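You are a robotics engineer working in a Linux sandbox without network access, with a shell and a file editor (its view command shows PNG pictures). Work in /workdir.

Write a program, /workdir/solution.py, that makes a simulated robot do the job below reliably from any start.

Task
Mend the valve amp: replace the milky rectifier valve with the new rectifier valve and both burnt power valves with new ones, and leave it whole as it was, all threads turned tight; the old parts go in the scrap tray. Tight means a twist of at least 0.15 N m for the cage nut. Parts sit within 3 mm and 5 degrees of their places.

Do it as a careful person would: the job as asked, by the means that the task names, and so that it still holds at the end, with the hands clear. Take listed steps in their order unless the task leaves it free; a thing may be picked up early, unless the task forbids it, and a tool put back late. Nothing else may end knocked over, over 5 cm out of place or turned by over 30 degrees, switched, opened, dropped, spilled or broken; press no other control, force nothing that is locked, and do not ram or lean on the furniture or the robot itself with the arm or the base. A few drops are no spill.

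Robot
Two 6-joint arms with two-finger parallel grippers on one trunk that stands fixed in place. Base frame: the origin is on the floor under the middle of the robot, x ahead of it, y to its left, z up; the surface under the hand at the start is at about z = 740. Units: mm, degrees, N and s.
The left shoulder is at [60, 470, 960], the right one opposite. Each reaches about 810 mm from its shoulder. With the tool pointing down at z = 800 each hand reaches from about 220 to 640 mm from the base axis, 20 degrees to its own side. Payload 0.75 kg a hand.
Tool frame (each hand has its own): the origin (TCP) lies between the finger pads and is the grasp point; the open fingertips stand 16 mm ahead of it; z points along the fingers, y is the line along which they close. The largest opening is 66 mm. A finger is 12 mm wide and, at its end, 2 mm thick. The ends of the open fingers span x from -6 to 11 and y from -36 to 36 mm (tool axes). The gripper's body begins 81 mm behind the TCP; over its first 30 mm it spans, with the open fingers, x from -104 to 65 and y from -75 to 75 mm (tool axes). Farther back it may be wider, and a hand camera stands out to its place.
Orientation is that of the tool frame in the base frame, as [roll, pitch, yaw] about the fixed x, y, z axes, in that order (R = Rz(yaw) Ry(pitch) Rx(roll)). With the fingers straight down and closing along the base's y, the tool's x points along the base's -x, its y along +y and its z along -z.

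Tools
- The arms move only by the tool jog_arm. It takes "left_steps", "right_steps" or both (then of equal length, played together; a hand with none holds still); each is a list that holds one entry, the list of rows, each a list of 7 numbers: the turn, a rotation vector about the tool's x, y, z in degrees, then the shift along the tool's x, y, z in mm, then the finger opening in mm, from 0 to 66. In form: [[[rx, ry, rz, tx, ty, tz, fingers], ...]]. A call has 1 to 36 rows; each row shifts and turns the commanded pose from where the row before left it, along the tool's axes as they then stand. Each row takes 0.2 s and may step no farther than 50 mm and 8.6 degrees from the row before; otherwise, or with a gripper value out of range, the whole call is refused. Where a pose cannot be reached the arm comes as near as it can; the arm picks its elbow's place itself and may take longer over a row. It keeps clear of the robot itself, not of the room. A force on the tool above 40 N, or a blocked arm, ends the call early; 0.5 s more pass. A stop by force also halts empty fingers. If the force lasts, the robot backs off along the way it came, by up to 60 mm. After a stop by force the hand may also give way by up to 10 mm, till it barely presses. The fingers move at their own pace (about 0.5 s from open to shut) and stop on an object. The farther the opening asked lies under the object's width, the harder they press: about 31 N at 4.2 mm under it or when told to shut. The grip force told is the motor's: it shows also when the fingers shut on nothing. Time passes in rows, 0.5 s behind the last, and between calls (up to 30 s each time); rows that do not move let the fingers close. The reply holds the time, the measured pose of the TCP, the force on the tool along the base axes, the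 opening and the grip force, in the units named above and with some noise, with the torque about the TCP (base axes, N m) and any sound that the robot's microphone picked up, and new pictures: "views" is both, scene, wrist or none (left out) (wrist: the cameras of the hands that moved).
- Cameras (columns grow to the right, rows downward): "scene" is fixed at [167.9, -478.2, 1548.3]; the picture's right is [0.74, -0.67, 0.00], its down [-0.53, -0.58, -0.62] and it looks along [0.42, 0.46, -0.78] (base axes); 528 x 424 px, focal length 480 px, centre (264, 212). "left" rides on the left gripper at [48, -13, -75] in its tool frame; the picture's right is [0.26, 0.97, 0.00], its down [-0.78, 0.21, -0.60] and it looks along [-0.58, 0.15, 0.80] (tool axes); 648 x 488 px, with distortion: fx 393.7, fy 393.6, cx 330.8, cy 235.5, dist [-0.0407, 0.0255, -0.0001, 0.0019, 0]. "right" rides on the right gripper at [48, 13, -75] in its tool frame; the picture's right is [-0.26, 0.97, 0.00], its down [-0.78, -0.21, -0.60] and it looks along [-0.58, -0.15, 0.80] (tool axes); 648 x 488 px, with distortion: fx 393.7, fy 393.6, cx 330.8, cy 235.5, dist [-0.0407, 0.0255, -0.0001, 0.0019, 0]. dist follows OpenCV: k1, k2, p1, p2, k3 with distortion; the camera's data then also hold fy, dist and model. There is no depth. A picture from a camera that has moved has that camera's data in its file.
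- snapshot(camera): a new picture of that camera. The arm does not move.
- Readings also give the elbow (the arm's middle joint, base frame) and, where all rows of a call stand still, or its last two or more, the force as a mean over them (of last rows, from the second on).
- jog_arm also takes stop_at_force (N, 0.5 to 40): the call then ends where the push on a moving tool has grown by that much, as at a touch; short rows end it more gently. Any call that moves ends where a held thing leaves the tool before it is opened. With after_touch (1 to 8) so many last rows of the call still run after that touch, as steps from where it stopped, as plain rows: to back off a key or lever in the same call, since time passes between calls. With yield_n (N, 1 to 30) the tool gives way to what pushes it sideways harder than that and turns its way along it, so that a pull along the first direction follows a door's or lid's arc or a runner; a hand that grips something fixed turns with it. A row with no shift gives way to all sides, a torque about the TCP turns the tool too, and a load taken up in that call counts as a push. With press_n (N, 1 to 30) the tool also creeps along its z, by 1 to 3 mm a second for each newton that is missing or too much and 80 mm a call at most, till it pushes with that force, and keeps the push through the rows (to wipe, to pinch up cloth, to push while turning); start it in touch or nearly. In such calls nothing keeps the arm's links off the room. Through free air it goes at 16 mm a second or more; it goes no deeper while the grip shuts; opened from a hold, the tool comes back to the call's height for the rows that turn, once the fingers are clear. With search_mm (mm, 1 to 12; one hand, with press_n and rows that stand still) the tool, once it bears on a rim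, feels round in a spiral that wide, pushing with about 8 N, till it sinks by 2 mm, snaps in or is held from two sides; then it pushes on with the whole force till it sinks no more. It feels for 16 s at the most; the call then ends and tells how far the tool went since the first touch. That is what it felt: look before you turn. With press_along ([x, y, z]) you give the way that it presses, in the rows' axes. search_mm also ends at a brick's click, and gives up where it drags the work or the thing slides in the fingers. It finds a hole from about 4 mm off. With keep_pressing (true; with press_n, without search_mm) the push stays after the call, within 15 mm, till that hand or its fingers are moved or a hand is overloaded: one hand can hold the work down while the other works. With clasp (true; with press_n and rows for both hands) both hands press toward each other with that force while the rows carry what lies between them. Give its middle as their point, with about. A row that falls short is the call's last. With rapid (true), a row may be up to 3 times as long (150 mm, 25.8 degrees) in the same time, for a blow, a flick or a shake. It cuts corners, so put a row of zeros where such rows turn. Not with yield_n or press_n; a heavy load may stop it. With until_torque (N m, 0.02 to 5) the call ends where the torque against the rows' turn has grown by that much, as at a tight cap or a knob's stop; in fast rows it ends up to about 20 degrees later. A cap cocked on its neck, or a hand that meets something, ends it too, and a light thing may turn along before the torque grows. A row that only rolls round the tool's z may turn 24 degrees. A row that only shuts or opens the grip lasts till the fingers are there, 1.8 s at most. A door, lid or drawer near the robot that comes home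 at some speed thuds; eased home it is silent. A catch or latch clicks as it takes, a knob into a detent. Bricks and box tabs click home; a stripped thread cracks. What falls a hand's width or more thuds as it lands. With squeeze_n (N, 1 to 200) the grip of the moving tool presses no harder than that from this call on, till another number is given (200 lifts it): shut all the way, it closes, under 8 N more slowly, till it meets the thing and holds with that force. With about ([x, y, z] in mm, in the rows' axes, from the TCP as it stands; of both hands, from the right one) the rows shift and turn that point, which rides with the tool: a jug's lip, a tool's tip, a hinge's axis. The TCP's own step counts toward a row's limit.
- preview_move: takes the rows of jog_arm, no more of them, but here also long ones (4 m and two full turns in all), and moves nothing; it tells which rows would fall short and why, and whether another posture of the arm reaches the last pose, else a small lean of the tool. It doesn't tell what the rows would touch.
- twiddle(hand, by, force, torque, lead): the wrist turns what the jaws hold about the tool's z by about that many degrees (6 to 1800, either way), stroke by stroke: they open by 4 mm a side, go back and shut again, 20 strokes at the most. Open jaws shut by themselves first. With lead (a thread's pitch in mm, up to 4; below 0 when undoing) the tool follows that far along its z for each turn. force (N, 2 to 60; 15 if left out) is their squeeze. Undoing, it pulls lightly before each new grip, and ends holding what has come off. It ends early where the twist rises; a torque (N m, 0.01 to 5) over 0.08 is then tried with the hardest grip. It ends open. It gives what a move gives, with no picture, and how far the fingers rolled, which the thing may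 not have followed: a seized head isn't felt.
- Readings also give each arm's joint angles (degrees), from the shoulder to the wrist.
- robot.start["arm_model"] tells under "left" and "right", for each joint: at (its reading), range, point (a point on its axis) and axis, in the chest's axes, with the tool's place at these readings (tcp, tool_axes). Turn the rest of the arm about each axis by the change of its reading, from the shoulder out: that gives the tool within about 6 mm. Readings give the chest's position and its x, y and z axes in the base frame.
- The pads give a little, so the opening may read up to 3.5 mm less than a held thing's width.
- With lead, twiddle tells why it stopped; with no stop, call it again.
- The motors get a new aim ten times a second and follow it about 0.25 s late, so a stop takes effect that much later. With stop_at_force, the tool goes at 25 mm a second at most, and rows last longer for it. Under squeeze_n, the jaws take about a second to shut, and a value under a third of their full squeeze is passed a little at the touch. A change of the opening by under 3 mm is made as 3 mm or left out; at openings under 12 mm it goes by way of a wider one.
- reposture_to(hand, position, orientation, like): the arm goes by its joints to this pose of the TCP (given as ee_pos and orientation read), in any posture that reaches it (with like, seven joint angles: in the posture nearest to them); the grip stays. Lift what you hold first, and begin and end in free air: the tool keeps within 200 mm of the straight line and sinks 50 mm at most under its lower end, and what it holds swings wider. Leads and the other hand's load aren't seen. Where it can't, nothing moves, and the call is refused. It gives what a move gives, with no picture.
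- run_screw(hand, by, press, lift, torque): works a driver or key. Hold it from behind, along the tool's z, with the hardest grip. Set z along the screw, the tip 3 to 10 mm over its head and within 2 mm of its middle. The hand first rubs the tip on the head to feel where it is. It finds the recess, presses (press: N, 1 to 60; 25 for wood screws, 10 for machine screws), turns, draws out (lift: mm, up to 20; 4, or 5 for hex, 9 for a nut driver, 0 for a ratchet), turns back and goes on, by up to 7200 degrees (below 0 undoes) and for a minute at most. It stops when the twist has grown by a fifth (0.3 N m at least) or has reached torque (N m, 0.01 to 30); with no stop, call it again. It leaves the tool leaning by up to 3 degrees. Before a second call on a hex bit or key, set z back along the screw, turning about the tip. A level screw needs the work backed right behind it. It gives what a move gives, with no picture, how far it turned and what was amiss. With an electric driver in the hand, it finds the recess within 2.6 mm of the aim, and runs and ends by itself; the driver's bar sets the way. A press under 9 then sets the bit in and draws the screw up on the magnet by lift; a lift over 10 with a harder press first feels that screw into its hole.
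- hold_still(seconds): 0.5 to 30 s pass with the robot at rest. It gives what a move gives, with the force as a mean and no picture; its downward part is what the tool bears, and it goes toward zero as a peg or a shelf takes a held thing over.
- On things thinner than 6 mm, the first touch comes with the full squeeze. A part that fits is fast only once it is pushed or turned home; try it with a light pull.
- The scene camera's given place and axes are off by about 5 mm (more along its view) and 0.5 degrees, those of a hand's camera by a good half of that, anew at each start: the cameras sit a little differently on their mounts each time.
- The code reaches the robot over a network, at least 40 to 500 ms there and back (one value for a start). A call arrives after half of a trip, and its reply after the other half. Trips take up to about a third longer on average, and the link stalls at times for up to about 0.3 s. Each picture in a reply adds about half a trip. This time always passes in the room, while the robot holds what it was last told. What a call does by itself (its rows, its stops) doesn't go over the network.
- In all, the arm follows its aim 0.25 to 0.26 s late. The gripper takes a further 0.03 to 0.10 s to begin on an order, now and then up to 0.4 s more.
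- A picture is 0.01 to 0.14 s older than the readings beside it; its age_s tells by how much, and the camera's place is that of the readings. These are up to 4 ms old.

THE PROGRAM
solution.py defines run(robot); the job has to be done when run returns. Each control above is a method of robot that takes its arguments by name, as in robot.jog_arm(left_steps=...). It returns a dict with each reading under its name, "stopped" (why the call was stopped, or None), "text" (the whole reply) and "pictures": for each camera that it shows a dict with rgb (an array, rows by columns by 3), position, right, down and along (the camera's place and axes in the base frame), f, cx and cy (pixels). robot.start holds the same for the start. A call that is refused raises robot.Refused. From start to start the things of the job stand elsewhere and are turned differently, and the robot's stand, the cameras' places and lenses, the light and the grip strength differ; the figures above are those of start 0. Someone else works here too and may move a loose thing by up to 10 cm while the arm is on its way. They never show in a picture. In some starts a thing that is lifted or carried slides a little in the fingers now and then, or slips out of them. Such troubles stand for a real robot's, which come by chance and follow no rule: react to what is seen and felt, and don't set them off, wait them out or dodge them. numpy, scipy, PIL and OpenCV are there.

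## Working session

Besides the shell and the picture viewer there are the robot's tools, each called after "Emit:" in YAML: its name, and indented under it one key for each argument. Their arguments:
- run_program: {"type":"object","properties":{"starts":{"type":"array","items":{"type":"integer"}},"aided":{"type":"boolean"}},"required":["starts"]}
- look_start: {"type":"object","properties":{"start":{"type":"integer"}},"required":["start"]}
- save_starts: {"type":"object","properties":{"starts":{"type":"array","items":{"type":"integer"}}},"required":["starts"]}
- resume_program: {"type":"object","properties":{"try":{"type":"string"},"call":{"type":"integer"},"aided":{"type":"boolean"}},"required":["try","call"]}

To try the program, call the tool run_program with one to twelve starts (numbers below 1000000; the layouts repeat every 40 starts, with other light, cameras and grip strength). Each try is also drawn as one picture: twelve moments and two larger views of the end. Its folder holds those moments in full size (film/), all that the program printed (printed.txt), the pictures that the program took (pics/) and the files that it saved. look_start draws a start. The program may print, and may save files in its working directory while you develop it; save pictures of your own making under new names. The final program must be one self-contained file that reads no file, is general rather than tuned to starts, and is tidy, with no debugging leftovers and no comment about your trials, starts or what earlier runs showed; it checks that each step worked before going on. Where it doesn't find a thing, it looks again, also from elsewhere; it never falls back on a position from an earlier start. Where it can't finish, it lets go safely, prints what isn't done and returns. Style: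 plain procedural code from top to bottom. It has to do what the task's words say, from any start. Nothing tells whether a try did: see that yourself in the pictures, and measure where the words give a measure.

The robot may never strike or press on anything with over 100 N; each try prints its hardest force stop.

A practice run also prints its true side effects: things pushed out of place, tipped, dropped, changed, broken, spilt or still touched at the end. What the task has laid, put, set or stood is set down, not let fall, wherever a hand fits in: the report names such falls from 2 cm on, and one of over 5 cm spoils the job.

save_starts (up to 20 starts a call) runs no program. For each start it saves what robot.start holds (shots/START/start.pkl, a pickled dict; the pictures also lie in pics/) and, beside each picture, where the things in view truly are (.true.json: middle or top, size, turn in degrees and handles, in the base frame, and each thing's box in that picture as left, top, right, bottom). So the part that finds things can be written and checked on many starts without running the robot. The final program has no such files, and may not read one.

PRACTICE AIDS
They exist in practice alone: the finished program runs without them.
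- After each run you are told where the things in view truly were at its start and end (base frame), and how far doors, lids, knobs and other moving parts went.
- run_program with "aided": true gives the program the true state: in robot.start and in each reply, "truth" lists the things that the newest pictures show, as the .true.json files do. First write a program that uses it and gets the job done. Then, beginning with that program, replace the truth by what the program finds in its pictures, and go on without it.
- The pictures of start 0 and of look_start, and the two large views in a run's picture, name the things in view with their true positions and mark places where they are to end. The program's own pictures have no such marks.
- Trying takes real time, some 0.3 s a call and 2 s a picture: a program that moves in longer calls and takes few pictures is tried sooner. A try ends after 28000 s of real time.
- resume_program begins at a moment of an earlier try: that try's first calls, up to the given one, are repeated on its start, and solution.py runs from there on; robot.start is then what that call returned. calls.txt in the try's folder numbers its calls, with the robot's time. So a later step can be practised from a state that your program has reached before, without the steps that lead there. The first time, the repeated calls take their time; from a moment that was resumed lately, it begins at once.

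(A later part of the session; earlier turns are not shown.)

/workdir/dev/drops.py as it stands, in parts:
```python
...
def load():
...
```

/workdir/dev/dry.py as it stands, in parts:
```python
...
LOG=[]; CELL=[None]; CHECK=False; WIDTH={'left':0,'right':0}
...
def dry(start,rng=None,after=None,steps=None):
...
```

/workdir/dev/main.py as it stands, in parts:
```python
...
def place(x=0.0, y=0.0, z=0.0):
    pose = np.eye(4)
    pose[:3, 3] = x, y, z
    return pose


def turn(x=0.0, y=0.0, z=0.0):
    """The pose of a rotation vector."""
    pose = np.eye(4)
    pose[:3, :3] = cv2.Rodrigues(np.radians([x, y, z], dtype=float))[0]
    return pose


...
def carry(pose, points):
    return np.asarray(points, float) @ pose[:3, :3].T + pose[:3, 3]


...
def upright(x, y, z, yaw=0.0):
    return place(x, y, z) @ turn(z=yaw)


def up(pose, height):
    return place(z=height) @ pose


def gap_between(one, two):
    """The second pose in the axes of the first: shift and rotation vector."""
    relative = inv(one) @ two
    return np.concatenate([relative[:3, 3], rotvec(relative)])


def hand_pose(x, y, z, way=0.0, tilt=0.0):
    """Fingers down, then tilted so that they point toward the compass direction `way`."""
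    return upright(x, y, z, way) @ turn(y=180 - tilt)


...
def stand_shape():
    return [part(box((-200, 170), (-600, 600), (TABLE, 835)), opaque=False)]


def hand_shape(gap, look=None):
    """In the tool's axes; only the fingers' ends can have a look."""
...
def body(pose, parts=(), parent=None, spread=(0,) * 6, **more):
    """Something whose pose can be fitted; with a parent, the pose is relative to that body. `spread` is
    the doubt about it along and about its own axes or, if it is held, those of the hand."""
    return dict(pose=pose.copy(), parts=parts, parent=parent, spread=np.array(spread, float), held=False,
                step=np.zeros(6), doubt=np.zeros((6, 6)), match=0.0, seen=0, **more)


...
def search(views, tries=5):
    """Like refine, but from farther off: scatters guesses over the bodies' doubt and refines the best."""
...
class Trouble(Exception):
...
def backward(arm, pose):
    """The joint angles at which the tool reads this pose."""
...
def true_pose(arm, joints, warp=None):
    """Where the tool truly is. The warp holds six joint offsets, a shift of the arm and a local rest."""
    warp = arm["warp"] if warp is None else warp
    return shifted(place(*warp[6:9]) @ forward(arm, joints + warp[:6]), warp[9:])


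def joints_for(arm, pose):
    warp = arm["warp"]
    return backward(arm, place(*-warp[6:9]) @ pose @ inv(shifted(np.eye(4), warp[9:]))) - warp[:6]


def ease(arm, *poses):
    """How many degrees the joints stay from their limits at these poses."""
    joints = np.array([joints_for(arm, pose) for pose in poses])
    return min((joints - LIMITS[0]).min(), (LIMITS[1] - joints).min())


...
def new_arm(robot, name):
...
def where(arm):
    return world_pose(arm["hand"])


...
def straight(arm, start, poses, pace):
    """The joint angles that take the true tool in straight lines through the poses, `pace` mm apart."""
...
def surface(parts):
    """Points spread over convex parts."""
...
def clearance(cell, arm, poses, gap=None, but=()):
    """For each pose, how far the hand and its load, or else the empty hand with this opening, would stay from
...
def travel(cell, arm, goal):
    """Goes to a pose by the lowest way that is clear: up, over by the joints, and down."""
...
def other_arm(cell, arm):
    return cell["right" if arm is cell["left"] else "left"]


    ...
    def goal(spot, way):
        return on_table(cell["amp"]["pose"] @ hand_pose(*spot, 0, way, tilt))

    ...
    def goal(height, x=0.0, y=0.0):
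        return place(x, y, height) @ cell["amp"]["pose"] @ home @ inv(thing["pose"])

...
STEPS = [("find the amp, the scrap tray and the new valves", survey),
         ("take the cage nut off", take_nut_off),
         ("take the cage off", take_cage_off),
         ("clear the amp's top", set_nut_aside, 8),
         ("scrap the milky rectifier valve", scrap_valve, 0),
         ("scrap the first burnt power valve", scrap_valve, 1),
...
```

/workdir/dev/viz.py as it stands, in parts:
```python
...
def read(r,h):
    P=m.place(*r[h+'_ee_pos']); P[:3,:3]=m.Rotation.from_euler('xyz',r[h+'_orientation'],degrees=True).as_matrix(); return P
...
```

```bash
cd /workdir && grep -h -A2 "LOOK confirm ok" runs/067_start*/trace.txt | grep -A2 "nut 0" | grep -v "^--" | python3 -c "
import sys,re
L=sys.stdin.read().split('\n')
for i,l in enumerate(L):
    if 'LOOK confirm' in l and i+2<len(L) and 'truth' in L[i+2]:
        print(re.search(r'nut (\S+)',l).group(1), L[i+1].split('SETTLE nut')[1].split('->')[0], '|', L[i+2].split('nut')[1])
" | sort
```

```text
0.54/102  [323.4 -92.  748.1] -15/18  |  [323.0, -98.0, 751.0] 30.0 90
0.56/57  [ 545.5 -133.1  801.2] 31/31  |  [551.0, -134.0, 805.0] 19.0 90
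0.56/89  [ 498.1 -162.5  807.4] 43/35  |  [500.0, -156.0, 808.0] 180.0 90
0.58/67  [380.6 -20.7 754.6] -6/110  |  [380.0, -18.0, 751.0] -88.0 90
0.65/100  [ 544.6 -138.2  805.8] -19/59  |  [551.0, -134.0, 805.0] 19.0 90
0.65/49  [ 376.8 -110.9  751.2] -22/92  |  [372.0, -107.0, 751.0] -112.0 90
0.74/46  [ 495.3 -149.6  808.1] -55/88  |  [499.0, -154.0, 808.0] -145.0 90
0.75/86  [ 297.2 -172.6  750.9] -12/90  |  [300.0, -165.0, 751.0] -101.0 90
0.79/78  [ 437.6 -128.9  748.7] 3/176  |  [432.0, -134.0, 749.0] -43.0 180
0.79/96  [ 521.5 -150.   805.9] 20/56  |  [519.0, -151.0, 809.0] 147.0 125
0.80/125  [ 516.8 -152.1  809.7] 24/125  |  [519.0, -151.0, 809.0] 147.0 125
0.80/96  [ 521.5 -149.8  805.9] 26/55  |  [519.0, -151.0, 809.0] 147.0 125
0.80/99  [ 521.1 -150.2  806.1] 26/55  |  [519.0, -151.0, 809.0] 147.0 125
0.83/36  [ 530.6 -163.7  805.4] -87/59  |  [536.0, -167.0, 805.0] 173.0 58
0.83/98  [ 521.  -150.2  805.9] 26/54  |  [519.0, -151.0, 809.0] 147.0 125
0.83/98  [ 521.2 -150.2  806.4] 26/55  |  [519.0, -151.0, 809.0] 147.0 125
0.84/98  [ 521.2 -150.2  806.3] 25/54  |  [519.0, -151.0, 809.0] 147.0 125
0.85/104  [ 419.1 -132.6  749. ] -2/0  |  [425.0, -130.0, 749.0] -158.0 0
0.85/120  [ 376.4 -106.6  749. ] 3/178  |  [372.0, -109.0, 749.0] 65.0 180
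0.86/90  [315.  -97.1 751. ] -58/89  |  [314.0, -101.0, 751.0] -149.0 90
0.87/96  [ 374.6 -112.5  749. ] 178/0  |  [375.0, -111.0, 749.0] 99.0 0
0.88/32  [ 238.  -137.8  750.2] -4/89  |  [243.0, -142.0, 751.0] -95.0 90
0.88/63  [ 533.2 -150.6  803. ] 1/178  |  [528.0, -149.0, 803.0] -155.0 180
0.88/64  [ 533.1 -138.7  803.4] 2/177  |  [528.0, -149.0, 803.0] -109.0 180
0.88/86  [ 542.5 -148.9  803.7] -0/179  |  [542.0, -152.0, 803.0] -116.0 180
0.88/94  [ 318.8 -113.2  749.1] -62/90  |  [324.0, -113.0, 751.0] 29.0 90
0.88/97  [389.9 -20.9 749. ] -1/0  |  [393.0, -26.0, 749.0] -171.0 0
0.89/48  [ 294.8 -127.6  751.8] -32/89  |  [297.0, -119.0, 751.0] -121.0 90
0.89/70  [ 528.8 -152.8  803.5] -1/177  |  [529.0, -150.0, 803.0] 125.0 180
0.90/84  [ 533.7 -150.6  803.8] -0/179  |  [533.0, -154.0, 803.0] -139.0 180
0.90/91  [ 545.5 -137.6  804.9] -70/89  |  [551.0, -134.0, 805.0] 19.0 90
0.91/67  [ 538.1 -153.4  803.2] -0/177  |  [538.0, -151.0, 803.0] -44.0 180
0.91/88  [ 497.3 -166.2  807.5] -91/89  |  [500.0, -156.0, 808.0] 180.0 90
0.91/92  [ 518.3 -153.1  804.3] -2/173  |  [523.0, -150.0, 804.0] 81.0 172
0.91/93  [ 336.1 -120.5  750.9] -61/90  |  [331.0, -116.0, 751.0] -152.0 90
0.91/95  [324.7 -93.8 750.5] -61/89  |  [323.0, -98.0, 751.0] 30.0 90
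0.91/96  [ 529.5 -149.3  805.4] -98/60  |  [535.0, -145.0, 805.0] 124.0 62
0.92/67  [ 422.1 -131.7  749. ] -1/0  |  [428.0, -129.0, 749.0] -157.0 0
0.92/96  [ 377.5 -113.5  749. ] 2/0  |  [373.0, -116.0, 749.0] 144.0 0
0.92/97  [ 367.2 -104.1  749. ] 43/0  |  [373.0, -103.0, 749.0] -82.0 0
0.93/122  [305.9 -92.1 750.4] -1/179  |  [308.0, -83.0, 749.0] -92.0 180
0.93/59  [ 554.3 -121.   803.4] 2/177  |  [550.0, -133.0, 803.0] 123.0 180
0.93/76  [ 477.2 -252.6  767.1] -68/89  |  [470.0, -250.0, 767.0] 21.0 90
0.93/84  [ 528.4 -153.5  803.6] 1/178  |  [529.0, -150.0, 803.0] 92.0 180
0.93/87  [ 545.6 -137.6  804.9] -71/89  |  [551.0, -134.0, 805.0] 19.0 90
0.93/88  [ 331.3 -123.9  750.7] -61/90  |  [333.0, -115.0, 751.0] 29.0 90
0.93/92  [ 545.8 -137.2  804.7] -71/89  |  [551.0, -134.0, 805.0] 19.0 90
0.93/92  [ 545.8 -137.3  804.7] -70/89  |  [551.0, -134.0, 805.0] 19.0 90
0.93/95  [ 500.  -164.9  808.2] -91/90  |  [503.0, -155.0, 808.0] 180.0 90
0.94/97  [ 367.9 -108.   749. ] -1/0  |  [367.0, -112.0, 749.0] 7.0 0
0.94/98  [383.7 -30.  749. ] -1/0  |  [383.0, -34.0, 749.0] 6.0 0
0.95/103  [ 339.7 -153.8  749.6] -84/56  |  [339.0, -154.0, 751.0] 140.0 58
0.96/101  [ 498.7 -169.5  811.9] -1/2  |  [499.0, -173.0, 812.0] -38.0 0
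0.96/68  [ 529.  -160.5  802.7] -1/177  |  [531.0, -150.0, 803.0] 2.0 180
0.96/97  [ 506.2 -163.3  811.6] 3/3  |  [500.0, -174.0, 812.0] 116.0 0
0.96/97  [ 520.  -149.3  804.4] 69/89  |  [523.0, -153.0, 805.0] 160.0 90
0.99/68  [ 539.  -151.7  803.2] 1/178  |  [534.0, -150.0, 803.0] 63.0 180
```

```bash
cd /workdir && cat > dev/sol_body.py <<'E'
import sys; sys.path.insert(0,'/workdir/dev')
import pickle, numpy as np
import main as m; from main import *
def run(robot):
    dice=np.random.default_rng(int(robot.start['right_ee_pos'][0]*10))
    arms=m.new_arm(robot,'left'),m.new_arm(robot,'right'); out=[]
    cell = dict(left=arms[0], right=arms[1], lost=None, things=[arms[0]["hand"], arms[1]["hand"], m.body(np.eye(4), m.stand_shape())])
    for arm in arms:
        other=m.other_arm(cell,arm)
        m.travel(cell,other,hand_pose(330,640*other['side'],1050,30*other['side'],10))
        m.travel(cell,arm,hand_pose(340,200*arm['side'],1000,-30*arm['side'],10))
        n=0
        while n<(110 if arm['side']<0 else 40):
            P=hand_pose(420,dice.uniform(-150,520)*arm['side'],dice.choice([dice.uniform(755,850),dice.uniform(755,1050)]),dice.uniform(-120,120),dice.uniform(-30,60))
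            poses=[place(-8*k)@P for k in range(34)]
            if ease(arm,poses[0])<0 or ease(arm,poses[18])<0: continue
            n+=1
            rows=[]; aim=arm['aim']
            for g in poses:
                s=gap_between(aim,g); rows.append([*map(float,s[3:]),*map(float,s[:3]),66.0]); aim=g
            try: r=robot.preview_move(**{arm['name']+'_steps':[rows]})
            except robot.Refused as e: print(e); continue
            out.append(dict(side=arm['side'],poses=poses,text=r['text']))
            if len(out)<3: print(r['text'][:700])
            pickle.dump(out,open('body.pkl','wb'))
E
cp dev/sol_body.py solution.py
```

```text
(no output)
```

Emit:
run_program:
  starts: [0,8]
  aided: true

```text
start 0: the program ran to its end; ended at 86 s after 154 calls; force stops 0; side effects: none; picture: runs/068_start0/film.png
truly, at the start (base frame, mm): valve cage middle [501.0, -50.0, 854.0], turned -90.0 degrees; new rectifier valve middle [547.0, -287.0, 789.0], turned -77.0 degrees; new power valve middle [484.0, -302.0, 785.0], turned -77.0 degrees; new power valve middle [422.0, -316.0, 785.0], turned -77.0 degrees; cage nut middle [501.0, -174.0, 806.0], turned -90.0 degrees; milky rectifier valve middle [501.0, 7.0, 841.0], turned -90.0 degrees; burnt power valve middle [501.0, -50.0, 837.0], turned -90.0 degrees; burnt power valve middle [501.0, -107.0, 837.0], turned -90.0 degrees; scrap tray top [537.0, 230.0, 744.0], turned -90.0 degrees; valve holder middle [484.0, -302.0, 748.0], turned -77.0 degrees; valve amplifier middle [540.0, -50.0, 800.0], turned -90.0 degrees
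truly, at the end (base frame, mm): valve cage middle [501.0, -50.0, 854.0], turned -90.0 degrees; new rectifier valve middle [547.0, -287.0, 789.0], turned -77.0 degrees; new power valve middle [484.0, -302.0, 785.0], turned -77.0 degrees; new power valve middle [422.0, -316.0, 785.0], turned -77.0 degrees; cage nut middle [501.0, -174.0, 806.0], turned -90.0 degrees; milky rectifier valve middle [501.0, 7.0, 841.0], turned -90.0 degrees; burnt power valve middle [501.0, -50.0, 837.0], turned -90.0 degrees; burnt power valve middle [501.0, -107.0, 837.0], turned -90.0 degrees; scrap tray top [537.0, 230.0, 744.0], turned -90.0 degrees; power plug middle [310.0, 630.0, 746.0], turned -60.0 degrees; power plug middle [310.0, 590.0, 746.0], turned 80.0 degrees; power plug middle [310.0, 555.0, 746.0], turned -60.0 degrees; power lead middle [409.0, 610.0, 743.0]; valve holder middle [484.0, -302.0, 748.0], turned -77.0 degrees; power plug middle [310.0, 515.0, 746.0], turned 80.0 degrees; power lead middle [409.0, 535.0, 743.0]
every row is in reach
left hand would fall short: row 26, 27, 28, 29, 30, 31, 32, 33, 34 (row 26: the arm would meet the robot's body; short by 4.0 mm and 0.0 degrees; no clear posture reaches the last pose from here)

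start 8: the program ran to its end; ended at 45 s after 154 calls; force stops 0; side effects: none; picture: runs/068_start8/film.png
truly, at the start (base frame, mm): valve cage middle [501.0, -50.0, 854.0], turned -90.0 degrees; new rectifier valve middle [590.0, -254.0, 789.0], turned -90.0 degrees; new power valve middle [526.0, -254.0, 785.0], turned -90.0 degrees; new power valve middle [462.0, -254.0, 785.0], turned -90.0 degrees; cage nut middle [501.0, -174.0, 806.0], turned -90.0 degrees; milky rectifier valve middle [501.0, 7.0, 841.0], turned -90.0 degrees; burnt power valve middle [501.0, -50.0, 837.0], turned -90.0 degrees; burnt power valve middle [501.0, -107.0, 837.0], turned -90.0 degrees; scrap tray top [537.0, 230.0, 744.0], turned -90.0 degrees; valve amplifier middle [540.0, -50.0, 800.0], turned -90.0 degrees; scrap tray middle [537.0, 230.0, 755.0], turned -90.0 degrees
truly, at the end (base frame, mm): valve cage middle [501.0, -50.0, 854.0], turned -90.0 degrees; new rectifier valve middle [590.0, -254.0, 789.0], turned -90.0 degrees; new power valve middle [526.0, -254.0, 785.0], turned -90.0 degrees; new power valve middle [462.0, -254.0, 785.0], turned -90.0 degrees; cage nut middle [501.0, -174.0, 806.0], turned -90.0 degrees; milky rectifier valve middle [501.0, 7.0, 841.0], turned -90.0 degrees; burnt power valve middle [501.0, -50.0, 837.0], turned -90.0 degrees; burnt power valve middle [501.0, -107.0, 837.0], turned -90.0 degrees; scrap tray top [537.0, 230.0, 744.0], turned -90.0 degrees; power plug middle [310.0, 630.0, 746.0], turned -60.0 degrees; power plug middle [310.0, 590.0, 746.0], turned 80.0 degrees; power plug middle [310.0, 555.0, 746.0], turned -60.0 degrees; valve holder middle [526.0, -254.0, 748.0], turned -90.0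 degrees; power lead middle [409.0, 610.0, 743.0]; power plug middle [310.0, 515.0, 746.0], turned 80.0 degrees; power lead middle [409.0, 535.0, 743.0]
left hand would fall short: row 30, 31, 32, 33, 34 (row 30: the arm would meet the robot's body; short by 4.0 mm and 0.0 degrees; no clear posture reaches the last pose from here; it does with the tool turned by [20.0, -18.0, 14.0] degrees about the base axes)
left hand would fall short: row 23, 24, 25, 26, 27, 28, 29, 30, 31, 32, 33, 34 (row 23: the arm would meet the robot's body; short by 9.0 mm and 0.0 degrees; no clear posture reaches the last pose from here)
```

```bash
cd /workdir && cp bak/solution_066.py solution.py && cat > /tmp/body.py <<'E'
import sys,pickle,re,collections; sys.path.insert(0,'/workdir/dev')
from main import *
np.set_printoptions(precision=0,suppress=True,linewidth=200)
D=sum([pickle.load(open(f'/workdir/runs/068_start{s}/body.pkl','rb')) for s in (0,8)],[])
C=collections.Counter(); B=[]; FREE=[]
for d in D:
    g=re.search(r'\(row (\d+): ([^;]*); short by ([\d.]+)',d['text'])
    arm=dict(side=d['side'],warp=np.zeros(15))
    if not g: C['free']+=1; FREE+=[(d['side'],p) for p in d['poses'][::3]]; continue
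    C[g.group(2)]+=1; k=int(g.group(1))-1
    FREE+=[(d['side'],p) for p in d['poses'][:max(k-1,0):3]]
    if 'body' in g.group(2) and k>0:
        P=place(float(g.group(3)))@d['poses'][k]; B.append((d['side'],P,float(g.group(3))))
if __name__=='__main__':
    print(C)
    for side,P,s in sorted(B,key=lambda b:b[0]*(b[1][1,3]-200*b[1][1,2])):
        arm=dict(side=side,warp=np.zeros(15)); q=backward(arm,P)
        E=(upright(60,470*side,960,q[0])@turn(y=q[1])@place(60,0,300))[:3,3]
        print(side,'tcp',P[:3,3],'wrist',P[:3,3]-200*P[:3,2],'elbow',E,'q',q,s)
E
python3 /tmp/body.py | awk 'NR==1||NR%3==0'
```

```text
Counter({"the arm would meet the robot's body": 212, 'free': 87, 'joint 6 at its end (1 is at the shoulder)': 1})
-1 tcp [239.  -8. 788.] wrist [185.  22. 978.] elbow [ 122. -226. 1135.] q [ 76.  44.  78. -19.  64. 113.] 11.0
-1 tcp [273. -54. 808.] wrist [115.   5. 916.] elbow [  90. -212. 1121.] q [ 83.  47.  86. -57.  77. 133.] 5.0
-1 tcp [ 238. -172.  822.] wrist [229.  -6. 934.] elbow [ 149. -226. 1122.] q [ 70.  47.  82. -20. 104. 162.] 10.0
1 tcp [231.  27. 801.] wrist [133.  12. 974.] elbow [  96.  243. 1162.] q [ -81.   37.   91.   36.   57. -111.] 11.0
-1 tcp [234.  16. 800.] wrist [225. -22. 996.] elbow [ 139. -256. 1164.] q [70. 37. 87.  2. 45. -8.] 6.0
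-1 tcp [ 210. -106.  841.] wrist [ 199.  -34. 1028.] elbow [ 122. -276. 1188.] q [ 72.  30.  92.  -9.  77. -23.] 6.0
-1 tcp [ 214. -108.  815.] wrist [270. -45. 996.] elbow [ 160. -267. 1165.] q [64. 37. 88.  6. 80. 13.] 10.0
1 tcp [231.  93. 799.] wrist [240.  48. 994.] elbow [ 146.  269. 1174.] q [-67.  34.  93.   3.  66.  11.] 3.0
-1 tcp [ 249. -116.  772.] wrist [211. -56. 959.] elbow [ 137. -259. 1168.] q [ 70.  36.  98. -19.  60. 139.] 5.0
1 tcp [235. 166. 818.] wrist [196.  63. 985.] elbow [ 126.  274. 1186.] q [ -71.   31.  101.   21.   76. -151.] 7.0
-1 tcp [229.  -8. 812.] wrist [ 210.  -69. 1001.] elbow [ 129. -285. 1193.] q [ 69.  29. 101.   2.  31.  -5.] 9.0
1 tcp [221.  78. 789.] wrist [198.  71. 988.] elbow [ 126.  280. 1191.] q [-71.  30. 103.   9.  48. -94.] 9.0
-1 tcp [ 208. -102.  820.] wrist [ 164.  -83. 1014.] elbow [ 105. -301. 1211.] q [ 75.  23. 108. -17.  52. 109.] 4.0
-1 tcp [206. -96. 822.] wrist [ 218.  -91. 1022.] elbow [ 128. -307. 1210.] q [ 67.  24. 105.   3.  54.  41.] 10.0
-1 tcp [253. -21. 756.] wrist [ 248. -104.  938.] elbow [ 161. -273. 1171.] q [ 63.  35. 106.  30.  19. -51.] 9.0
1 tcp [262. 187. 830.] wrist [120. 112. 950.] elbow [  92.  280. 1198.] q [ -80.   28.  118.   54.   69. -145.] 10.0
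-1 tcp [244. -50. 786.] wrist [ 225. -120.  972.] elbow [ 141. -298. 1199.] q [ 65.  27. 112.  11.  20. -19.] 8.0
-1 tcp [ 211. -124.  789.] wrist [ 210. -124.  989.] elbow [ 130. -309. 1211.] q [ 67.  24. 114.  -0.  42.  80.] 7.0
-1 tcp [ 193. -129.  814.] wrist [ 199. -129. 1014.] elbow [ 118. -327. 1224.] q [ 68.  19. 116.   2.  46.  73.] 5.0
-1 tcp [ 217. -221.  834.] wrist [ 153. -136. 1004.] elbow [ 100. -328. 1228.] q [ 74.  17. 121. -28.  65. 144.] 5.0
-1 tcp [231. -87. 789.] wrist [ 249. -142.  981.] elbow [ 151. -313. 1206.] q [ 60.  25. 114.  24.  32. 112.] 3.0
-1 tcp [ 224. -114.  814.] wrist [  99. -146.  967.] elbow [  80. -308. 1219.] q [ 83.  21. 126. -70.  40. 128.] 4.0
-1 tcp [ 238. -187.  778.] wrist [ 236. -148.  974.] elbow [ 146. -313. 1208.] q [ 61.  25. 117.  -8.  48. 154.] 10.0
-1 tcp [ 208. -119.  826.] wrist [ 109. -158.  996.] elbow [  81. -337. 1235.] q [ 81.  15. 128. -57.  33. 108.] 4.0
-1 tcp [ 187. -153.  764.] wrist [ 281. -160.  941.] elbow [ 180. -301. 1185.] q [ 55.  31. 113.  30.  55.  37.] 7.0
-1 tcp [ 207. -197.  843.] wrist [ 183. -165. 1039.] elbow [ 101. -367. 1245.] q [ 68.  10. 123. -12.  53. 129.] 3.0
1 tcp [229. 188. 794.] wrist [242. 173. 993.] elbow [ 142.  337. 1223.] q [-58.  19. 121.  -1.  46.  -8.] 9.0
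-1 tcp [ 260. -265.  817.] wrist [ 132. -188.  950.] elbow [ 100. -314. 1220.] q [ 76.  20. 134. -56.  60. 151.] 8.0
-1 tcp [ 208. -223.  757.] wrist [ 267. -199.  946.] elbow [ 173. -322. 1203.] q [ 53.  26. 123.  13.  48.  21.] 4.0
-1 tcp [ 255. -298.  793.] wrist [ 178. -210.  954.] elbow [ 124. -329. 1224.] q [ 66.  19. 135. -43.  52. 149.] 3.0
-1 tcp [ 215. -190.  840.] wrist [ 207. -228. 1036.] elbow [ 101. -403. 1256.] q [ 59.   4. 134.   7.  32. -24.] 11.0
-1 tcp [ 237. -220.  759.] wrist [ 238. -231.  959.] elbow [ 154. -345. 1223.] q [ 53.  19. 132.   5.  26. 132.] 9.0
-1 tcp [ 206. -172.  843.] wrist [ 150. -238. 1023.] elbow [  83. -410. 1259.] q [ 69.   1. 141. -32.  16.  48.] 10.0
-1 tcp [ 216. -337.  838.] wrist [ 180. -248. 1014.] elbow [  96. -403. 1256.] q [ 62.   3. 141. -26.  58. 148.] 4.0
-1 tcp [ 289. -353.  773.] wrist [ 173. -252.  901.] elbow [ 149. -298. 1197.] q [ 63.  28. 142. -69.  53. 168.] 5.0
-1 tcp [ 226. -328.  783.] wrist [ 271. -259.  966.] elbow [ 166. -364. 1227.] q [ 45.  18. 132.  -6.  54.  -7.] 6.0
-1 tcp [ 242. -417.  798.] wrist [ 225. -278.  941.] elbow [ 160. -353. 1224.] q [ 49.  19. 142. -37.  59. 163.] 6.0
1 tcp [239. 283. 767.] wrist [241. 280. 967.] elbow [ 150.  376. 1237.] q [-46.  14. 140.   0.  27.   5.] 3.0
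-1 tcp [ 221. -333.  822.] wrist [ 240. -290. 1017.] elbow [ 113. -417. 1257.] q [ 45.   3. 140.  -6.  50. 164.] 9.0
-1 tcp [ 263. -356.  774.] wrist [ 172. -296.  941.] elbow [ 134. -354. 1233.] q [ 57.  15. 151. -70.  35. 157.] 11.0
-1 tcp [ 236. -252.  806.] wrist [ 221. -300.  999.] elbow [ 114. -413. 1256.] q [ 47.   4. 145.  19.  19. 137.] 8.0
-1 tcp [ 248. -463.  766.] wrist [ 256. -309.  893.] elbow [ 217. -341. 1188.] q [ 39.  30. 140. -43.  58. 172.] 4.0
-1 tcp [ 229. -225.  820.] wrist [ 209. -313.  999.] elbow [ 106. -422. 1259.] q [ 46.   1. 149.  66.  15.  87.] 9.0
1 tcp [214. 287. 843.] wrist [ 205.  318. 1040.] elbow [  68.  462. 1266.] q [-46.  -9. 148.  -8.  33.  33.] 10.0
1 tcp [202. 319. 836.] wrist [ 193.  324. 1036.] elbow [  63.  466. 1266.] q [-48. -10. 150.   2.  37. -22.] 6.0
-1 tcp [ 209. -336.  806.] wrist [ 145. -332.  996.] elbow [  75. -445. 1265.] q [ 58.  -6. 160. -45.  24. 103.] 5.0
-1 tcp [ 240. -378.  835.] wrist [ 125. -336.  993.] elbow [  70. -449. 1265.] q [ 64.  -7. 162. -66.  42. 141.] 4.0
-1 tcp [ 234. -437.  842.] wrist [ 200. -349. 1018.] elbow [  72. -460. 1266.] q [ 41.  -8. 154. -35.  50. -44.] 6.0
-1 tcp [ 239. -350.  790.] wrist [ 237. -353.  990.] elbow [ 122. -429. 1257.] q [ 33.   3. 150.   1.  26. 150.] 3.0
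1 tcp [214. 331. 791.] wrist [267. 366. 980.] elbow [ 148.  426. 1250.] q [-27.   8. 146. -27.  39. -38.] 10.0
-1 tcp [ 253. -220.  771.] wrist [ 248. -367.  907.] elbow [ 221. -382. 1205.] q [  29.   25.  149.  115.   45. -173.] 9.0
-1 tcp [ 251. -436.  788.] wrist [ 225. -376.  977.] elbow [ 128. -431. 1256.] q [ 30.   3. 155. -40.  30. -48.] 7.0
-1 tcp [ 186. -431.  893.] wrist [ 244. -381. 1078.] elbow [  33. -483. 1264.] q [ 26. -17. 145.  -6.  73. -12.] 6.0
-1 tcp [ 214. -337.  842.] wrist [ 249. -387. 1033.] elbow [  75. -463. 1265.] q [ 24.  -8. 149.  25.  45.  60.] 10.0
-1 tcp [ 205. -440.  811.] wrist [ 294. -399.  986.] elbow [ 157. -441. 1249.] q [ 17.   8. 143.  -4.  58.  -4.] 9.0
-1 tcp [ 214. -429.  809.] wrist [ 243. -410. 1006.] elbow [  96. -458. 1264.] q [ 18.  -4. 153.  -4.  41. -12.] 10.0
-1 tcp [ 239. -397.  783.] wrist [ 246. -415.  982.] elbow [ 131. -449. 1257.] q [  17.    3.  154.   13.   24. -106.] 11.0
-1 tcp [ 211. -393.  856.] wrist [ 209. -427. 1053.] elbow [   1. -487. 1260.] q [ 16. -23. 157.  13.  44. 100.] 7.0
-1 tcp [ 176. -389.  892.] wrist [ 160. -434. 1086.] elbow [ -93. -524. 1219.] q [ 20. -43. 160.  13.  56. 122.] 4.0
-1 tcp [ 243. -430.  765.] wrist [ 247. -442.  964.] elbow [ 156. -456. 1250.] q [  9.   7. 155.  11.  19.  71.] 7.0
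1 tcp [181. 443. 878.] wrist [ 243.  444. 1068.] elbow [  18.  476. 1263.] q [ -8. -19. 150.  -3.  67.  -7.] 9.0
-1 tcp [ 233. -414.  827.] wrist [ 202. -465. 1018.] elbow [  31. -471. 1265.] q [  2. -17. 162.  31.  29. -84.] 5.0
-1 tcp [ 199. -467.  840.] wrist [ 211. -469. 1040.] elbow [   9. -470. 1262.] q [  0. -21. 159.   1.  46.  13.] 11.0
1 tcp [235. 415. 793.] wrist [252. 482. 981.] elbow [ 134.  475. 1257.] q [  4.   3. 154. -35.  35. -41.] 7.0
-1 tcp [ 194. -503.  774.] wrist [ 276. -492.  956.] elbow [ 181. -482. 1241.] q [ -6.  12. 149.  -8.  42.  -6.] 6.0
-1 tcp [ 229. -518.  809.] wrist [ 243. -502. 1008.] elbow [  90. -475. 1264.] q [-10.  -6. 154.  -9.  35. -51.] 9.0
1 tcp [201. 513. 775.] wrist [269. 511. 963.] elbow [ 169.  491. 1245.] q [ 11.  10. 150.   7.  39.   7.] 5.0
-1 tcp [ 260. -512.  804.] wrist [ 188. -519.  991.] elbow [  75. -476. 1266.] q [-21.  -8. 165.  63.  10. -87.] 8.0
1 tcp [257. 503. 771.] wrist [230. 551. 964.] elbow [ 149.  512. 1250.] q [ 25.   7. 155. -45.  23. 129.] 5.0
1 tcp [229. 476. 797.] wrist [263. 598. 952.] elbow [ 176.  543. 1234.] q [ 32.  15. 145. -31.  56. 164.] 9.0
-1 tcp [ 280. -517.  831.] wrist [ 159. -632.  941.] elbow [ 129. -584. 1235.] q [ -59.   15.  155.   71.   60. -168.] 4.0
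```

```bash
cd /workdir && cat > /tmp/body2.py <<'E'
exec(open('/tmp/body.py').read().split("if __name__")[0])
parts=hand_shape(66)
def dist(P,x=170,z=835):
    out=[]
    for s in parts:
        p=carry(P,surface([s])); d=np.hypot(np.maximum(p[:,0]-x,0),np.maximum(p[:,2]-z,0))+np.minimum(np.maximum(p[:,0]-x,p[:,2]-z),0)
        dm=np.maximum(p[:,0]-x,p[:,2]-z)
        out.append((d.min(),dm.min()))
    return np.array(out)
R=[]
for side,P,s in B:
    d=dist(P); R.append((d[:,1].min(),d[:,0].min(),d[:,0].argmin(),P))
R.sort(key=lambda r:r[0])
print(np.percentile([r[0] for r in R],[0,5,25,50,75,90,95,100]))
for r in R[-45:]: print(round(r[0]),round(r[1]),r[2],r[3][:3,3],r[3][:3,3]-200*r[3][:3,2],'x',r[3][:3,0]*10, dist(r[3])[:,0])
E
python3 /tmp/body2.py
```

```text
[-24.  -6.   2.   4.   6.   9.  25. 132.]
7 7 5 [ 238. -187.  778.] [ 236. -148.  974.] x [-1. 10. -2.] [ 19.  57.  64.  37.  13.   7. 101. 104.]
7 8 5 [229. 476. 797.] [263. 598. 952.] x [ 2.  7. -6.] [15. 64. 78. 54.  9.  8. 88. 96.]
7 8 0 [ 243. -501.  758.] [ 266. -578.  942.] x [ 3. -9. -4.] [  8.  62.  56.  67. 102. 107.  20.  15.]
7 7 5 [236. 400. 789.] [236. 331. 977.] x [0. 9. 3.] [ 18.  57.  44.  51.  12.   7.  99. 103.]
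7 7 0 [253. 390. 773.] [252. 291. 947.] x [0. 9. 5.] [  7.  58.  59.  60.  29.  23. 116. 120.]
7 7 7 [ 241. -221.  779.] [ 235. -177.  974.] x [  1. -10.   2.] [ 16.  54.  33.  53. 104. 104.  14.   7.]
7 7 0 [250. 519. 800.] [236. 372. 935.] x [-1. -7. -7.] [  7.  49.  84.  41. 113. 112.  23.  15.]
7 7 7 [ 237. -321.  777.] [ 240. -266.  970.] x [ -1. -10.   3.] [ 11.  57.  52.  44.  99. 104.  13.   7.]
7 7 7 [ 247. -407.  771.] [ 225. -442.  966.] x [-5. -8. -2.] [11. 45. 83. 11. 95. 89. 18.  7.]
7 8 7 [245. 113. 789.] [228.  10. 959.] x [-1. -8. -5.] [ 14.  49.  79.  32. 107. 104.  17.   8.]
8 9 7 [235. 415. 793.] [252. 482. 981.] x [-2. -9.  3.] [23. 73. 69. 51. 94. 99. 11.  9.]
8 8 0 [ 241. -401.  799.] [ 249. -544.  938.] x [ 0. -7. -7.] [  8.  55.  82.  50. 103. 109.  18.  14.]
8 11 4 [ 213. -442.  861.] [ 212. -349. 1038.] x [-0.  9. -5.] [ 90. 109. 132.  58.  11.  44.  76.  91.]
8 11 5 [229. 400. 807.] [263. 499. 978.] x [ 3.  8. -5.] [33. 77. 87. 58. 11. 11. 87. 95.]
8 10 5 [ 235. -464.  800.] [ 249. -407.  991.] x [ 2.  9. -3.] [37. 79. 78. 57. 11. 10. 96. 99.]
8 10 3 [ 196. -423.  766.] [ 259. -419.  955.] x [-9. -1.  3.] [ 33.  51. 101.  10.  15.  17.  10.  10.]
9 10 7 [ 229. -518.  809.] [ 243. -502. 1008.] x [-7. -7.  1.] [ 55.  87. 101.  48.  77.  76.  10.  10.]
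9 10 3 [ 264. -383.  819.] [ 186. -508.  953.] x [-4. -6. -7.] [ 26.  42. 100.  10. 107.  91.  30.  13.]
9 11 5 [ 242. -470.  809.] [ 223. -508. 1005.] x [4. 9. 2.] [46. 73. 42. 79. 13. 11. 95. 91.]
9 9 4 [ 199. -467.  840.] [ 211. -469. 1040.] x [-10.   2.   1.] [ 87. 112. 122.  76.   9.  36.  26.  42.]
9 12 6 [ 233. -414.  827.] [ 202. -465. 1018.] x [-5. -8. -3.] [ 65.  86. 110.  38.  82.  80.  12.  16.]
9 9 3 [ 260. -512.  804.] [ 188. -519.  991.] x [-9. -1. -4.] [ 55.  64. 125.   9.  65.  51.  57.  42.]
9 9 5 [ 243. -430.  765.] [ 247. -442.  964.] x [-3. 10.  1.] [ 11.  57.  71.  30.  17.   9. 102. 103.]
9 10 7 [ 251. -436.  788.] [ 225. -376.  977.] x [ 4. -9.  3.] [ 18.  52.  12.  71. 105.  99.  21.  10.]
9 10 0 [257. 503. 771.] [230. 551. 964.] x [-5.  8. -3.] [ 10.  50.  88.  22.  27.  15. 107. 101.]
10 13 7 [222. 390. 818.] [ 164.  375. 1009.] x [-9. -2. -3.] [ 55.  76. 108.  28.  36.  30.  14.  13.]
11 15 6 [192. 339. 856.] [  71.  318. 1014.] x [-8. -1. -6.] [ 75.  89. 125.  35.  23.  34.  15.  34.]
13 13 3 [ 240. -378.  835.] [ 125. -336.  993.] x [-7.  3. -6.] [ 53.  67. 113.  13.  23.  19.  53.  41.]
15 15 0 [ 265. -485.  798.] [ 216. -367.  952.] x [-3.  7. -6.] [ 15.  48.  94.  25.  32.  17. 116. 106.]
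15 20 6 [ 234. -437.  842.] [ 200. -349. 1018.] x [ 3. -8.  5.] [62. 84. 39. 96. 92. 90. 20. 25.]
16 16 4 [201. 513. 775.] [269. 511. 963.] x [-9.  0.  3.] [ 46.  63. 109.  22.  16.  19.  18.  22.]
19 24 4 [ 243. -481.  846.] [ 217. -349.  994.] x [-1.  7. -7.] [ 59.  78. 122.  34.  24.  25. 105. 104.]
19 23 6 [ 219. -348.  866.] [ 161. -462. 1020.] x [-3. -7. -6.] [ 83.  96. 136.  41.  78.  78.  23.  42.]
24 24 6 [ 170. -396.  876.] [ 160. -414. 1075.] x [-5. -9. -1.] [120. 143. 137. 102.  35.  72.  24.  69.]
27 28 6 [181. 443. 878.] [ 243.  444. 1068.] x [-10.  -0.   3.] [125. 149. 144. 120.  28.  74.  28.  74.]
27 28 4 [ 202. -444.  879.] [ 210. -455. 1078.] x [-6.  8.  1.] [122. 149. 140. 114.  28.  72.  60.  91.]
34 34 6 [ 200. -408.  888.] [ 208. -484. 1073.] x [ 1. -9. -4.] [121. 141. 157.  91.  72. 101.  34.  73.]
41 41 4 [ 176. -389.  892.] [ 160. -434. 1086.] x [3. 9. 2.] [127. 150. 121. 133.  41.  82.  56.  88.]
43 43 6 [ 186. -431.  893.] [ 244. -381. 1078.] x [-7. -6.  4.] [120. 152. 139. 137.  53.  99.  43.  79.]
55 55 4 [ 194. -467.  907.] [ 205. -492. 1105.] x [-4.  9.  1.] [147. 172. 157. 145.  55.  99.  76. 116.]
57 57 4 [ 167. -388.  908.] [ 181. -443. 1100.] x [-2.  9.  3.] [141. 164. 132. 150.  57.  97.  63. 104.]
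63 77 3 [227. 445. 916.] [  80.  427. 1050.] x [-7. -1. -7.] [123. 133. 181.  77.  89.  91.  84.  89.]
86 86 4 [171. 472. 938.] [ 173.  632. 1059.] x [ 0.  6. -8.] [138. 146. 199.  91.  86. 106.  93. 113.]
119 119 3 [ 232. -466.  974.] [  68. -426. 1080.] x [-5.  1. -8.] [168. 174. 230. 119. 136. 140. 143. 141.]
132 132 6 [ 169. -368.  984.] [ 128. -516. 1112.] x [-2. -6. -8.] [188. 197. 246. 142. 136. 156. 132. 154.]
```

```bash
cd /workdir && cp -r src bak/src_ctx15a && cat > /tmp/nutpath.py <<'E'
import sys; sys.path.insert(0,'/workdir/dev')
from dry import *
_lt=m.list_things
for spot in (-130,-60),(-130,-120),(-180,-120),(-180,-60),(-130,-180):
    def lt(cell,amp): _lt(cell,amp); cell['nut']['spot']=spot
    m.list_things=lt
    out=[]
    for s in (0,8,11,26,39):
        S=list(STEPS); STEPS[:]=[S[0],S[1],S[11]]
        r=dry(s,np.random.default_rng(s)); STEPS[:]=S
        out.append(' '.join([l.split('top=')[1].split()[0] for l in LOG if 'travel<put' in l]+[g[5:] for g in GR if 'down' in g]+[str(r)]))
    print(spot,*out,sep=' | ')
E
python3 /tmp/nutpath.py
```

```text
(-130, -60) | 956 962 [ 371. -109.]/0 None | 956 962 [ 371. -109.]/0 None | 956 962 [ 371. -109.]/0 None | 956 962 [ 371. -109.]/0 None | 956 962 [ 371. -109.]/0 None
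(-130, -120) | 959 965 [ 371. -169.]/0 None | 958 964 [ 371. -169.]/0 None | 916 922 [ 371. -169.]/0 None | 959 965 [ 371. -169.]/0 None | 959 965 [ 371. -169.]/0 None
(-180, -120) | 962 968 [ 321. -169.]/0 None | 961 968 [ 321. -169.]/0 None | 962 968 [ 321. -169.]/0 None | 962 968 [ 321. -169.]/0 None | 962 968 [ 321. -169.]/0 None
(-180, -60) | 958 964 [ 321. -109.]/0 None | 958 964 [ 321. -109.]/0 None | 958 964 [ 321. -109.]/0 None | 958 964 [ 321. -109.]/0 None | 958 964 [ 321. -109.]/0 None
(-130, -180) | 858 864 [ 371. -229.]/0 None | 858 864 [ 371. -229.]/0 None | 916 922 [ 371. -169.]/0 None | 886 891 [ 372. -230.]/0 None | 861 867 [ 321. -229.]/0 None
```

```bash
cd /workdir && cat > /tmp/nutpath2.py <<'E'
import sys; sys.path.insert(0,'/workdir/dev')
from dry import *
_lt=m.list_things
def lt(cell,amp): _lt(cell,amp); cell['nut']['spot']=(-130,-120)
m.list_things=lt
_tr=m.travel
def travel(cell,arm,goal):
    if arm['load'] is not None:
        start=where(arm); print('ends',start[:3,3],goal[:3,3],clearance(cell,arm,[start,goal]))
        top=max(start[2,3],goal[2,3])
        for h in (0,30,60):
            ends = up(start, top+h - start[2, 3]), up(goal, top+h - goal[2, 3])
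            one,two=(joints_for(arm,p) for p in ends)
            P=[true_pose(arm,j) for j in np.linspace(one,two,8)]
            print(h,clearance(cell,arm,P),[p[:3,3] for p in P[2:6]])
            P=[true_pose(arm,j) for j in straight(arm,ends[0],ends[1:],20)]
            print('  straight',clearance(cell,arm,P))
    _tr(cell,arm,goal)
m.travel=travel
S=list(STEPS); STEPS[:]=[S[0],S[1],S[11]]
dry(0,np.random.default_rng(0))
E
python3 /tmp/nutpath2.py
```

```text
ends [ 501. -175.  855.] [ 371. -170.  804.] [21. 26.]
0 [21. 18. 15. 14. 13. 25. 30. 30.] [array([ 466., -167.,  856.]), array([ 448., -166.,  857.]), array([ 429., -165.,  857.]), array([ 410., -165.,  856.])]
  straight [21. 20. 20. 19. 27. 30. 30.]
30 [24. 20. 17. 18. 19. 29. 30. 30.] [array([ 466., -168.,  887.]), array([ 448., -166.,  887.]), array([ 429., -165.,  887.]), array([ 410., -165.,  887.])]
  straight [24. 23. 23. 25. 30. 30. 30.]
60 [24. 20. 17. 18. 26. 30. 30. 30.] [array([ 466., -168.,  917.]), array([ 448., -166.,  918.]), array([ 429., -165.,  918.]), array([ 410., -165.,  917.])]
  straight [23. 23. 23. 27. 30. 30. 30.]
ends [ 371. -170.  798.] [ 501. -175.  861.] [26. 22.]
0 [30. 30. 25. 14. 15. 17. 19. 22.] [array([ 410., -165.,  862.]), array([ 429., -165.,  863.]), array([ 448., -166.,  863.]), array([ 466., -167.,  862.])]
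  straight [30. 27. 19. 20. 20. 21. 22.]
30 [30. 30. 30. 19. 18. 17. 20. 24.] [array([ 410., -165.,  893.]), array([ 429., -165.,  893.]), array([ 448., -166.,  893.]), array([ 466., -168.,  893.])]
  straight [30. 30. 26. 23. 23. 23. 24.]
60 [30. 30. 30. 26. 18. 17. 20. 24.] [array([ 410., -165.,  923.]), array([ 429., -165.,  924.]), array([ 448., -166.,  924.]), array([ 466., -168.,  923.])]
  straight [30. 30. 28. 23. 23. 23. 24.]
```

```bash
cd /workdir && cat dev/replay.py; cat /tmp/r16x.py 2>/dev/null | head -50; grep -h "LOOK confirm" runs/06[27]_start*/trace.txt runs/053*/trace.txt | grep -o "\(ok\|FAILED\).*\(tray\|holder\) [0-9.]*" | awk '{print $1,$(NF-1),$NF}' | sort | awk '{k=$1" "$2; a[k]=a[k]" "$3} END{for(k in a) print k,a[k]}'
```

```text
"""offline cell for recorded pictures of unhooked runs"""
import sys,glob,os,time,pickle; sys.path.insert(0,'/workdir/dev')
import main as m; from main import *
from data import load_pic
import viz
np.set_printoptions(precision=1,suppress=True,linewidth=200)
S0=pickle.load(open('/workdir/shots/0/start.pkl','rb'))
class R:
    start=S0; file=None
    def snapshot(s,camera): return dict(pictures={camera:load_pic(s.file)})
def files(run,name): return sorted(glob.glob(f'/workdir/runs/{run}/pics/*_{name}.png'))
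def build(run,names=('right',)):
    r=R(); left,right=new_arm(r,'left'),new_arm(r,'right')
    cell=dict(left=left,right=right,lost=None,things=[left['hand'],right['hand'],body(np.eye(4),stand_shape())])
    amp=body(upright(501,-50,TABLE),amp_shape(),name='amp'); list_things(cell,amp)
    for a in left,right: set_joints(a,hand_pose(320,300*a['side'],1020,-30*a['side'],10))
    for name in names:
        arm=cell[name]; f=files(run,name); key=f'/tmp/rp_{run}_{name}.pkl'
        if not os.path.exists(key):
            shots=[(load_pic(p),g) for p,g in zip(f[:4],(66,20,42,66))]
            camera=body(arm["told_mount"],spread=[2.6]*3+[0.3]*3)
            fingers=[body(np.eye(4),hand_shape(gap,(-1,0,-2))) for _,gap in shots]
            search([(p,camera,[pair]) for (p,_),pair in zip(shots,fingers)],8)
            arm['camera']['pose']=own_pose(camera)
            r.file=f[4]; picture=photograph(arm)
            a=body(np.eye(4),amp_shape()); c=body(place(z=DECK),cage_shape(),a)
            arm["hand"]["spread"]=np.array([12,12,12,.5,.5,.5])
            hunt([(picture,arm["camera"],[arm["hand"],a,c])],a,[turn(z=y)@turn(y=t) for y in range(-30,31,5) for t in(-3,3)],(520,0,TABLE),170,10)
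            hand=inv(own_pose(a))@where(arm); fix(arm['hand'],False); arm['hand']['pose']=amp['pose']@hand; learn_warp(arm)
            for p in f[5:8]: r.file=p; look(cell,[arm])
            pickle.dump((arm['camera']['pose'],arm['warp'],arm['doubt'],arm['learned']),open(key,'wb'))
        arm['camera']['pose'],arm['warp'],arm['doubt'],arm['learned']=pickle.load(open(key,'rb'))
    return r,cell
def at(r,run,n,name='right'): r.file=f'/workdir/runs/{run}/pics/{n:03d}_{name}.png'
V={}
_refine=m.refine
def refine(views,*a,**k):
    V['views']=views; return _refine(views,*a,**k)
m.refine=refine
def told(t):
    P=world_pose(t); return f"{carry(P,middle_of(t))} {heading(P):.0f}/{lean(P):.0f} {t['match']:.2f}/{t['seen']}"
import sys; sys.path.insert(0,'/workdir/dev')
from replay import *
ims=[]
_fix=m.fix
def fix(t,keep=True):
    if t is V.get('nut') and V.get('save'):
        if V['draw']: ims.append(viz.draw(V['views'][0],3,False,1,f"{V['save']} {told(t)}",(carry(world_pose(t),middle_of(t)),330)))
        print(V['save'],told(t),keep,f"{time.time()-V['t']:.0f}s")
    _fix(t,keep)
m.fix=fix
def trip(r,run,cell,last,a,b,c,*more):
    R_=cell['right']; nut=V['nut']=cell['nut']; nut['pose']=last; nut['parent']=None
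    V['draw']=0;V['t']=time.time()
    V['save']=None; at(r,run,a); v=survey_view(cell,R_,nut); V['save']=a; ok=seek(cell,[v],nut,nut['tilts'],last[:3,3]+(0,0,30),140,5)
    V['draw']=1;V['t']=time.time()
    V['save']=None; at(r,run,b); v2=survey_view(cell,R_,nut); V['save']=b; ok=seek(cell,[v2,v],nut,[t+k for t in nut['tilts'] for k in (0,-20,20)],carry(nut['pose'],middle_of(nut)),15,3)
    V['draw']=0
    V['save']=c; at(r,run,c); look(cell,[R_],[(nut,doubt_about(nut))]); settle(cell,nut); print('  settled',told(nut))
    V['draw']=1
    for c in more: V['save']=c; at(r,run,c); look(cell,[R_],[(nut,doubt_about(nut))])
run='066_start162'; r,cell=build(run); cell['holder']['pose']=upright(466,-304,TABLE,5); cell['tray']['pose']=upright(537,230,TABLE)
for p in 45,47: at(r,run,p); look(cell,[cell['right']])
trip(r,run,cell,upright(501,-174,TABLE),130,132,133,136,139,149)
run='066_start163'; r,cell=build(run); cell['holder']['pose']=upright(456,-275,TABLE,11); cell['tray']['pose']=upright(536,224,TABLE)
cell['things']=[t for t in cell['things'] if not among(t,cell['old']+cell['new'])]
for abc in (422,424,425),(430,432,433),(439,441,442),(449,451,452): trip(r,run,cell,upright(375,-110,TABLE),*abc)
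viz.sheet(ims,4)
ok tray  0.52 0.55 0.59 0.61 0.65 0.66 0.66 0.67 0.69 0.69 0.70 0.71 0.71 0.72 0.73 0.73 0.73 0.75 0.76 0.77 0.77 0.77 0.77 0.80
ok holder  0.46 0.47 0.48 0.50 0.57 0.58 0.58 0.59 0.59 0.65 0.68 0.69 0.69 0.71 0.73 0.75 0.77 0.79 0.82 0.92 0.97 0.98 0.99 0.99
```

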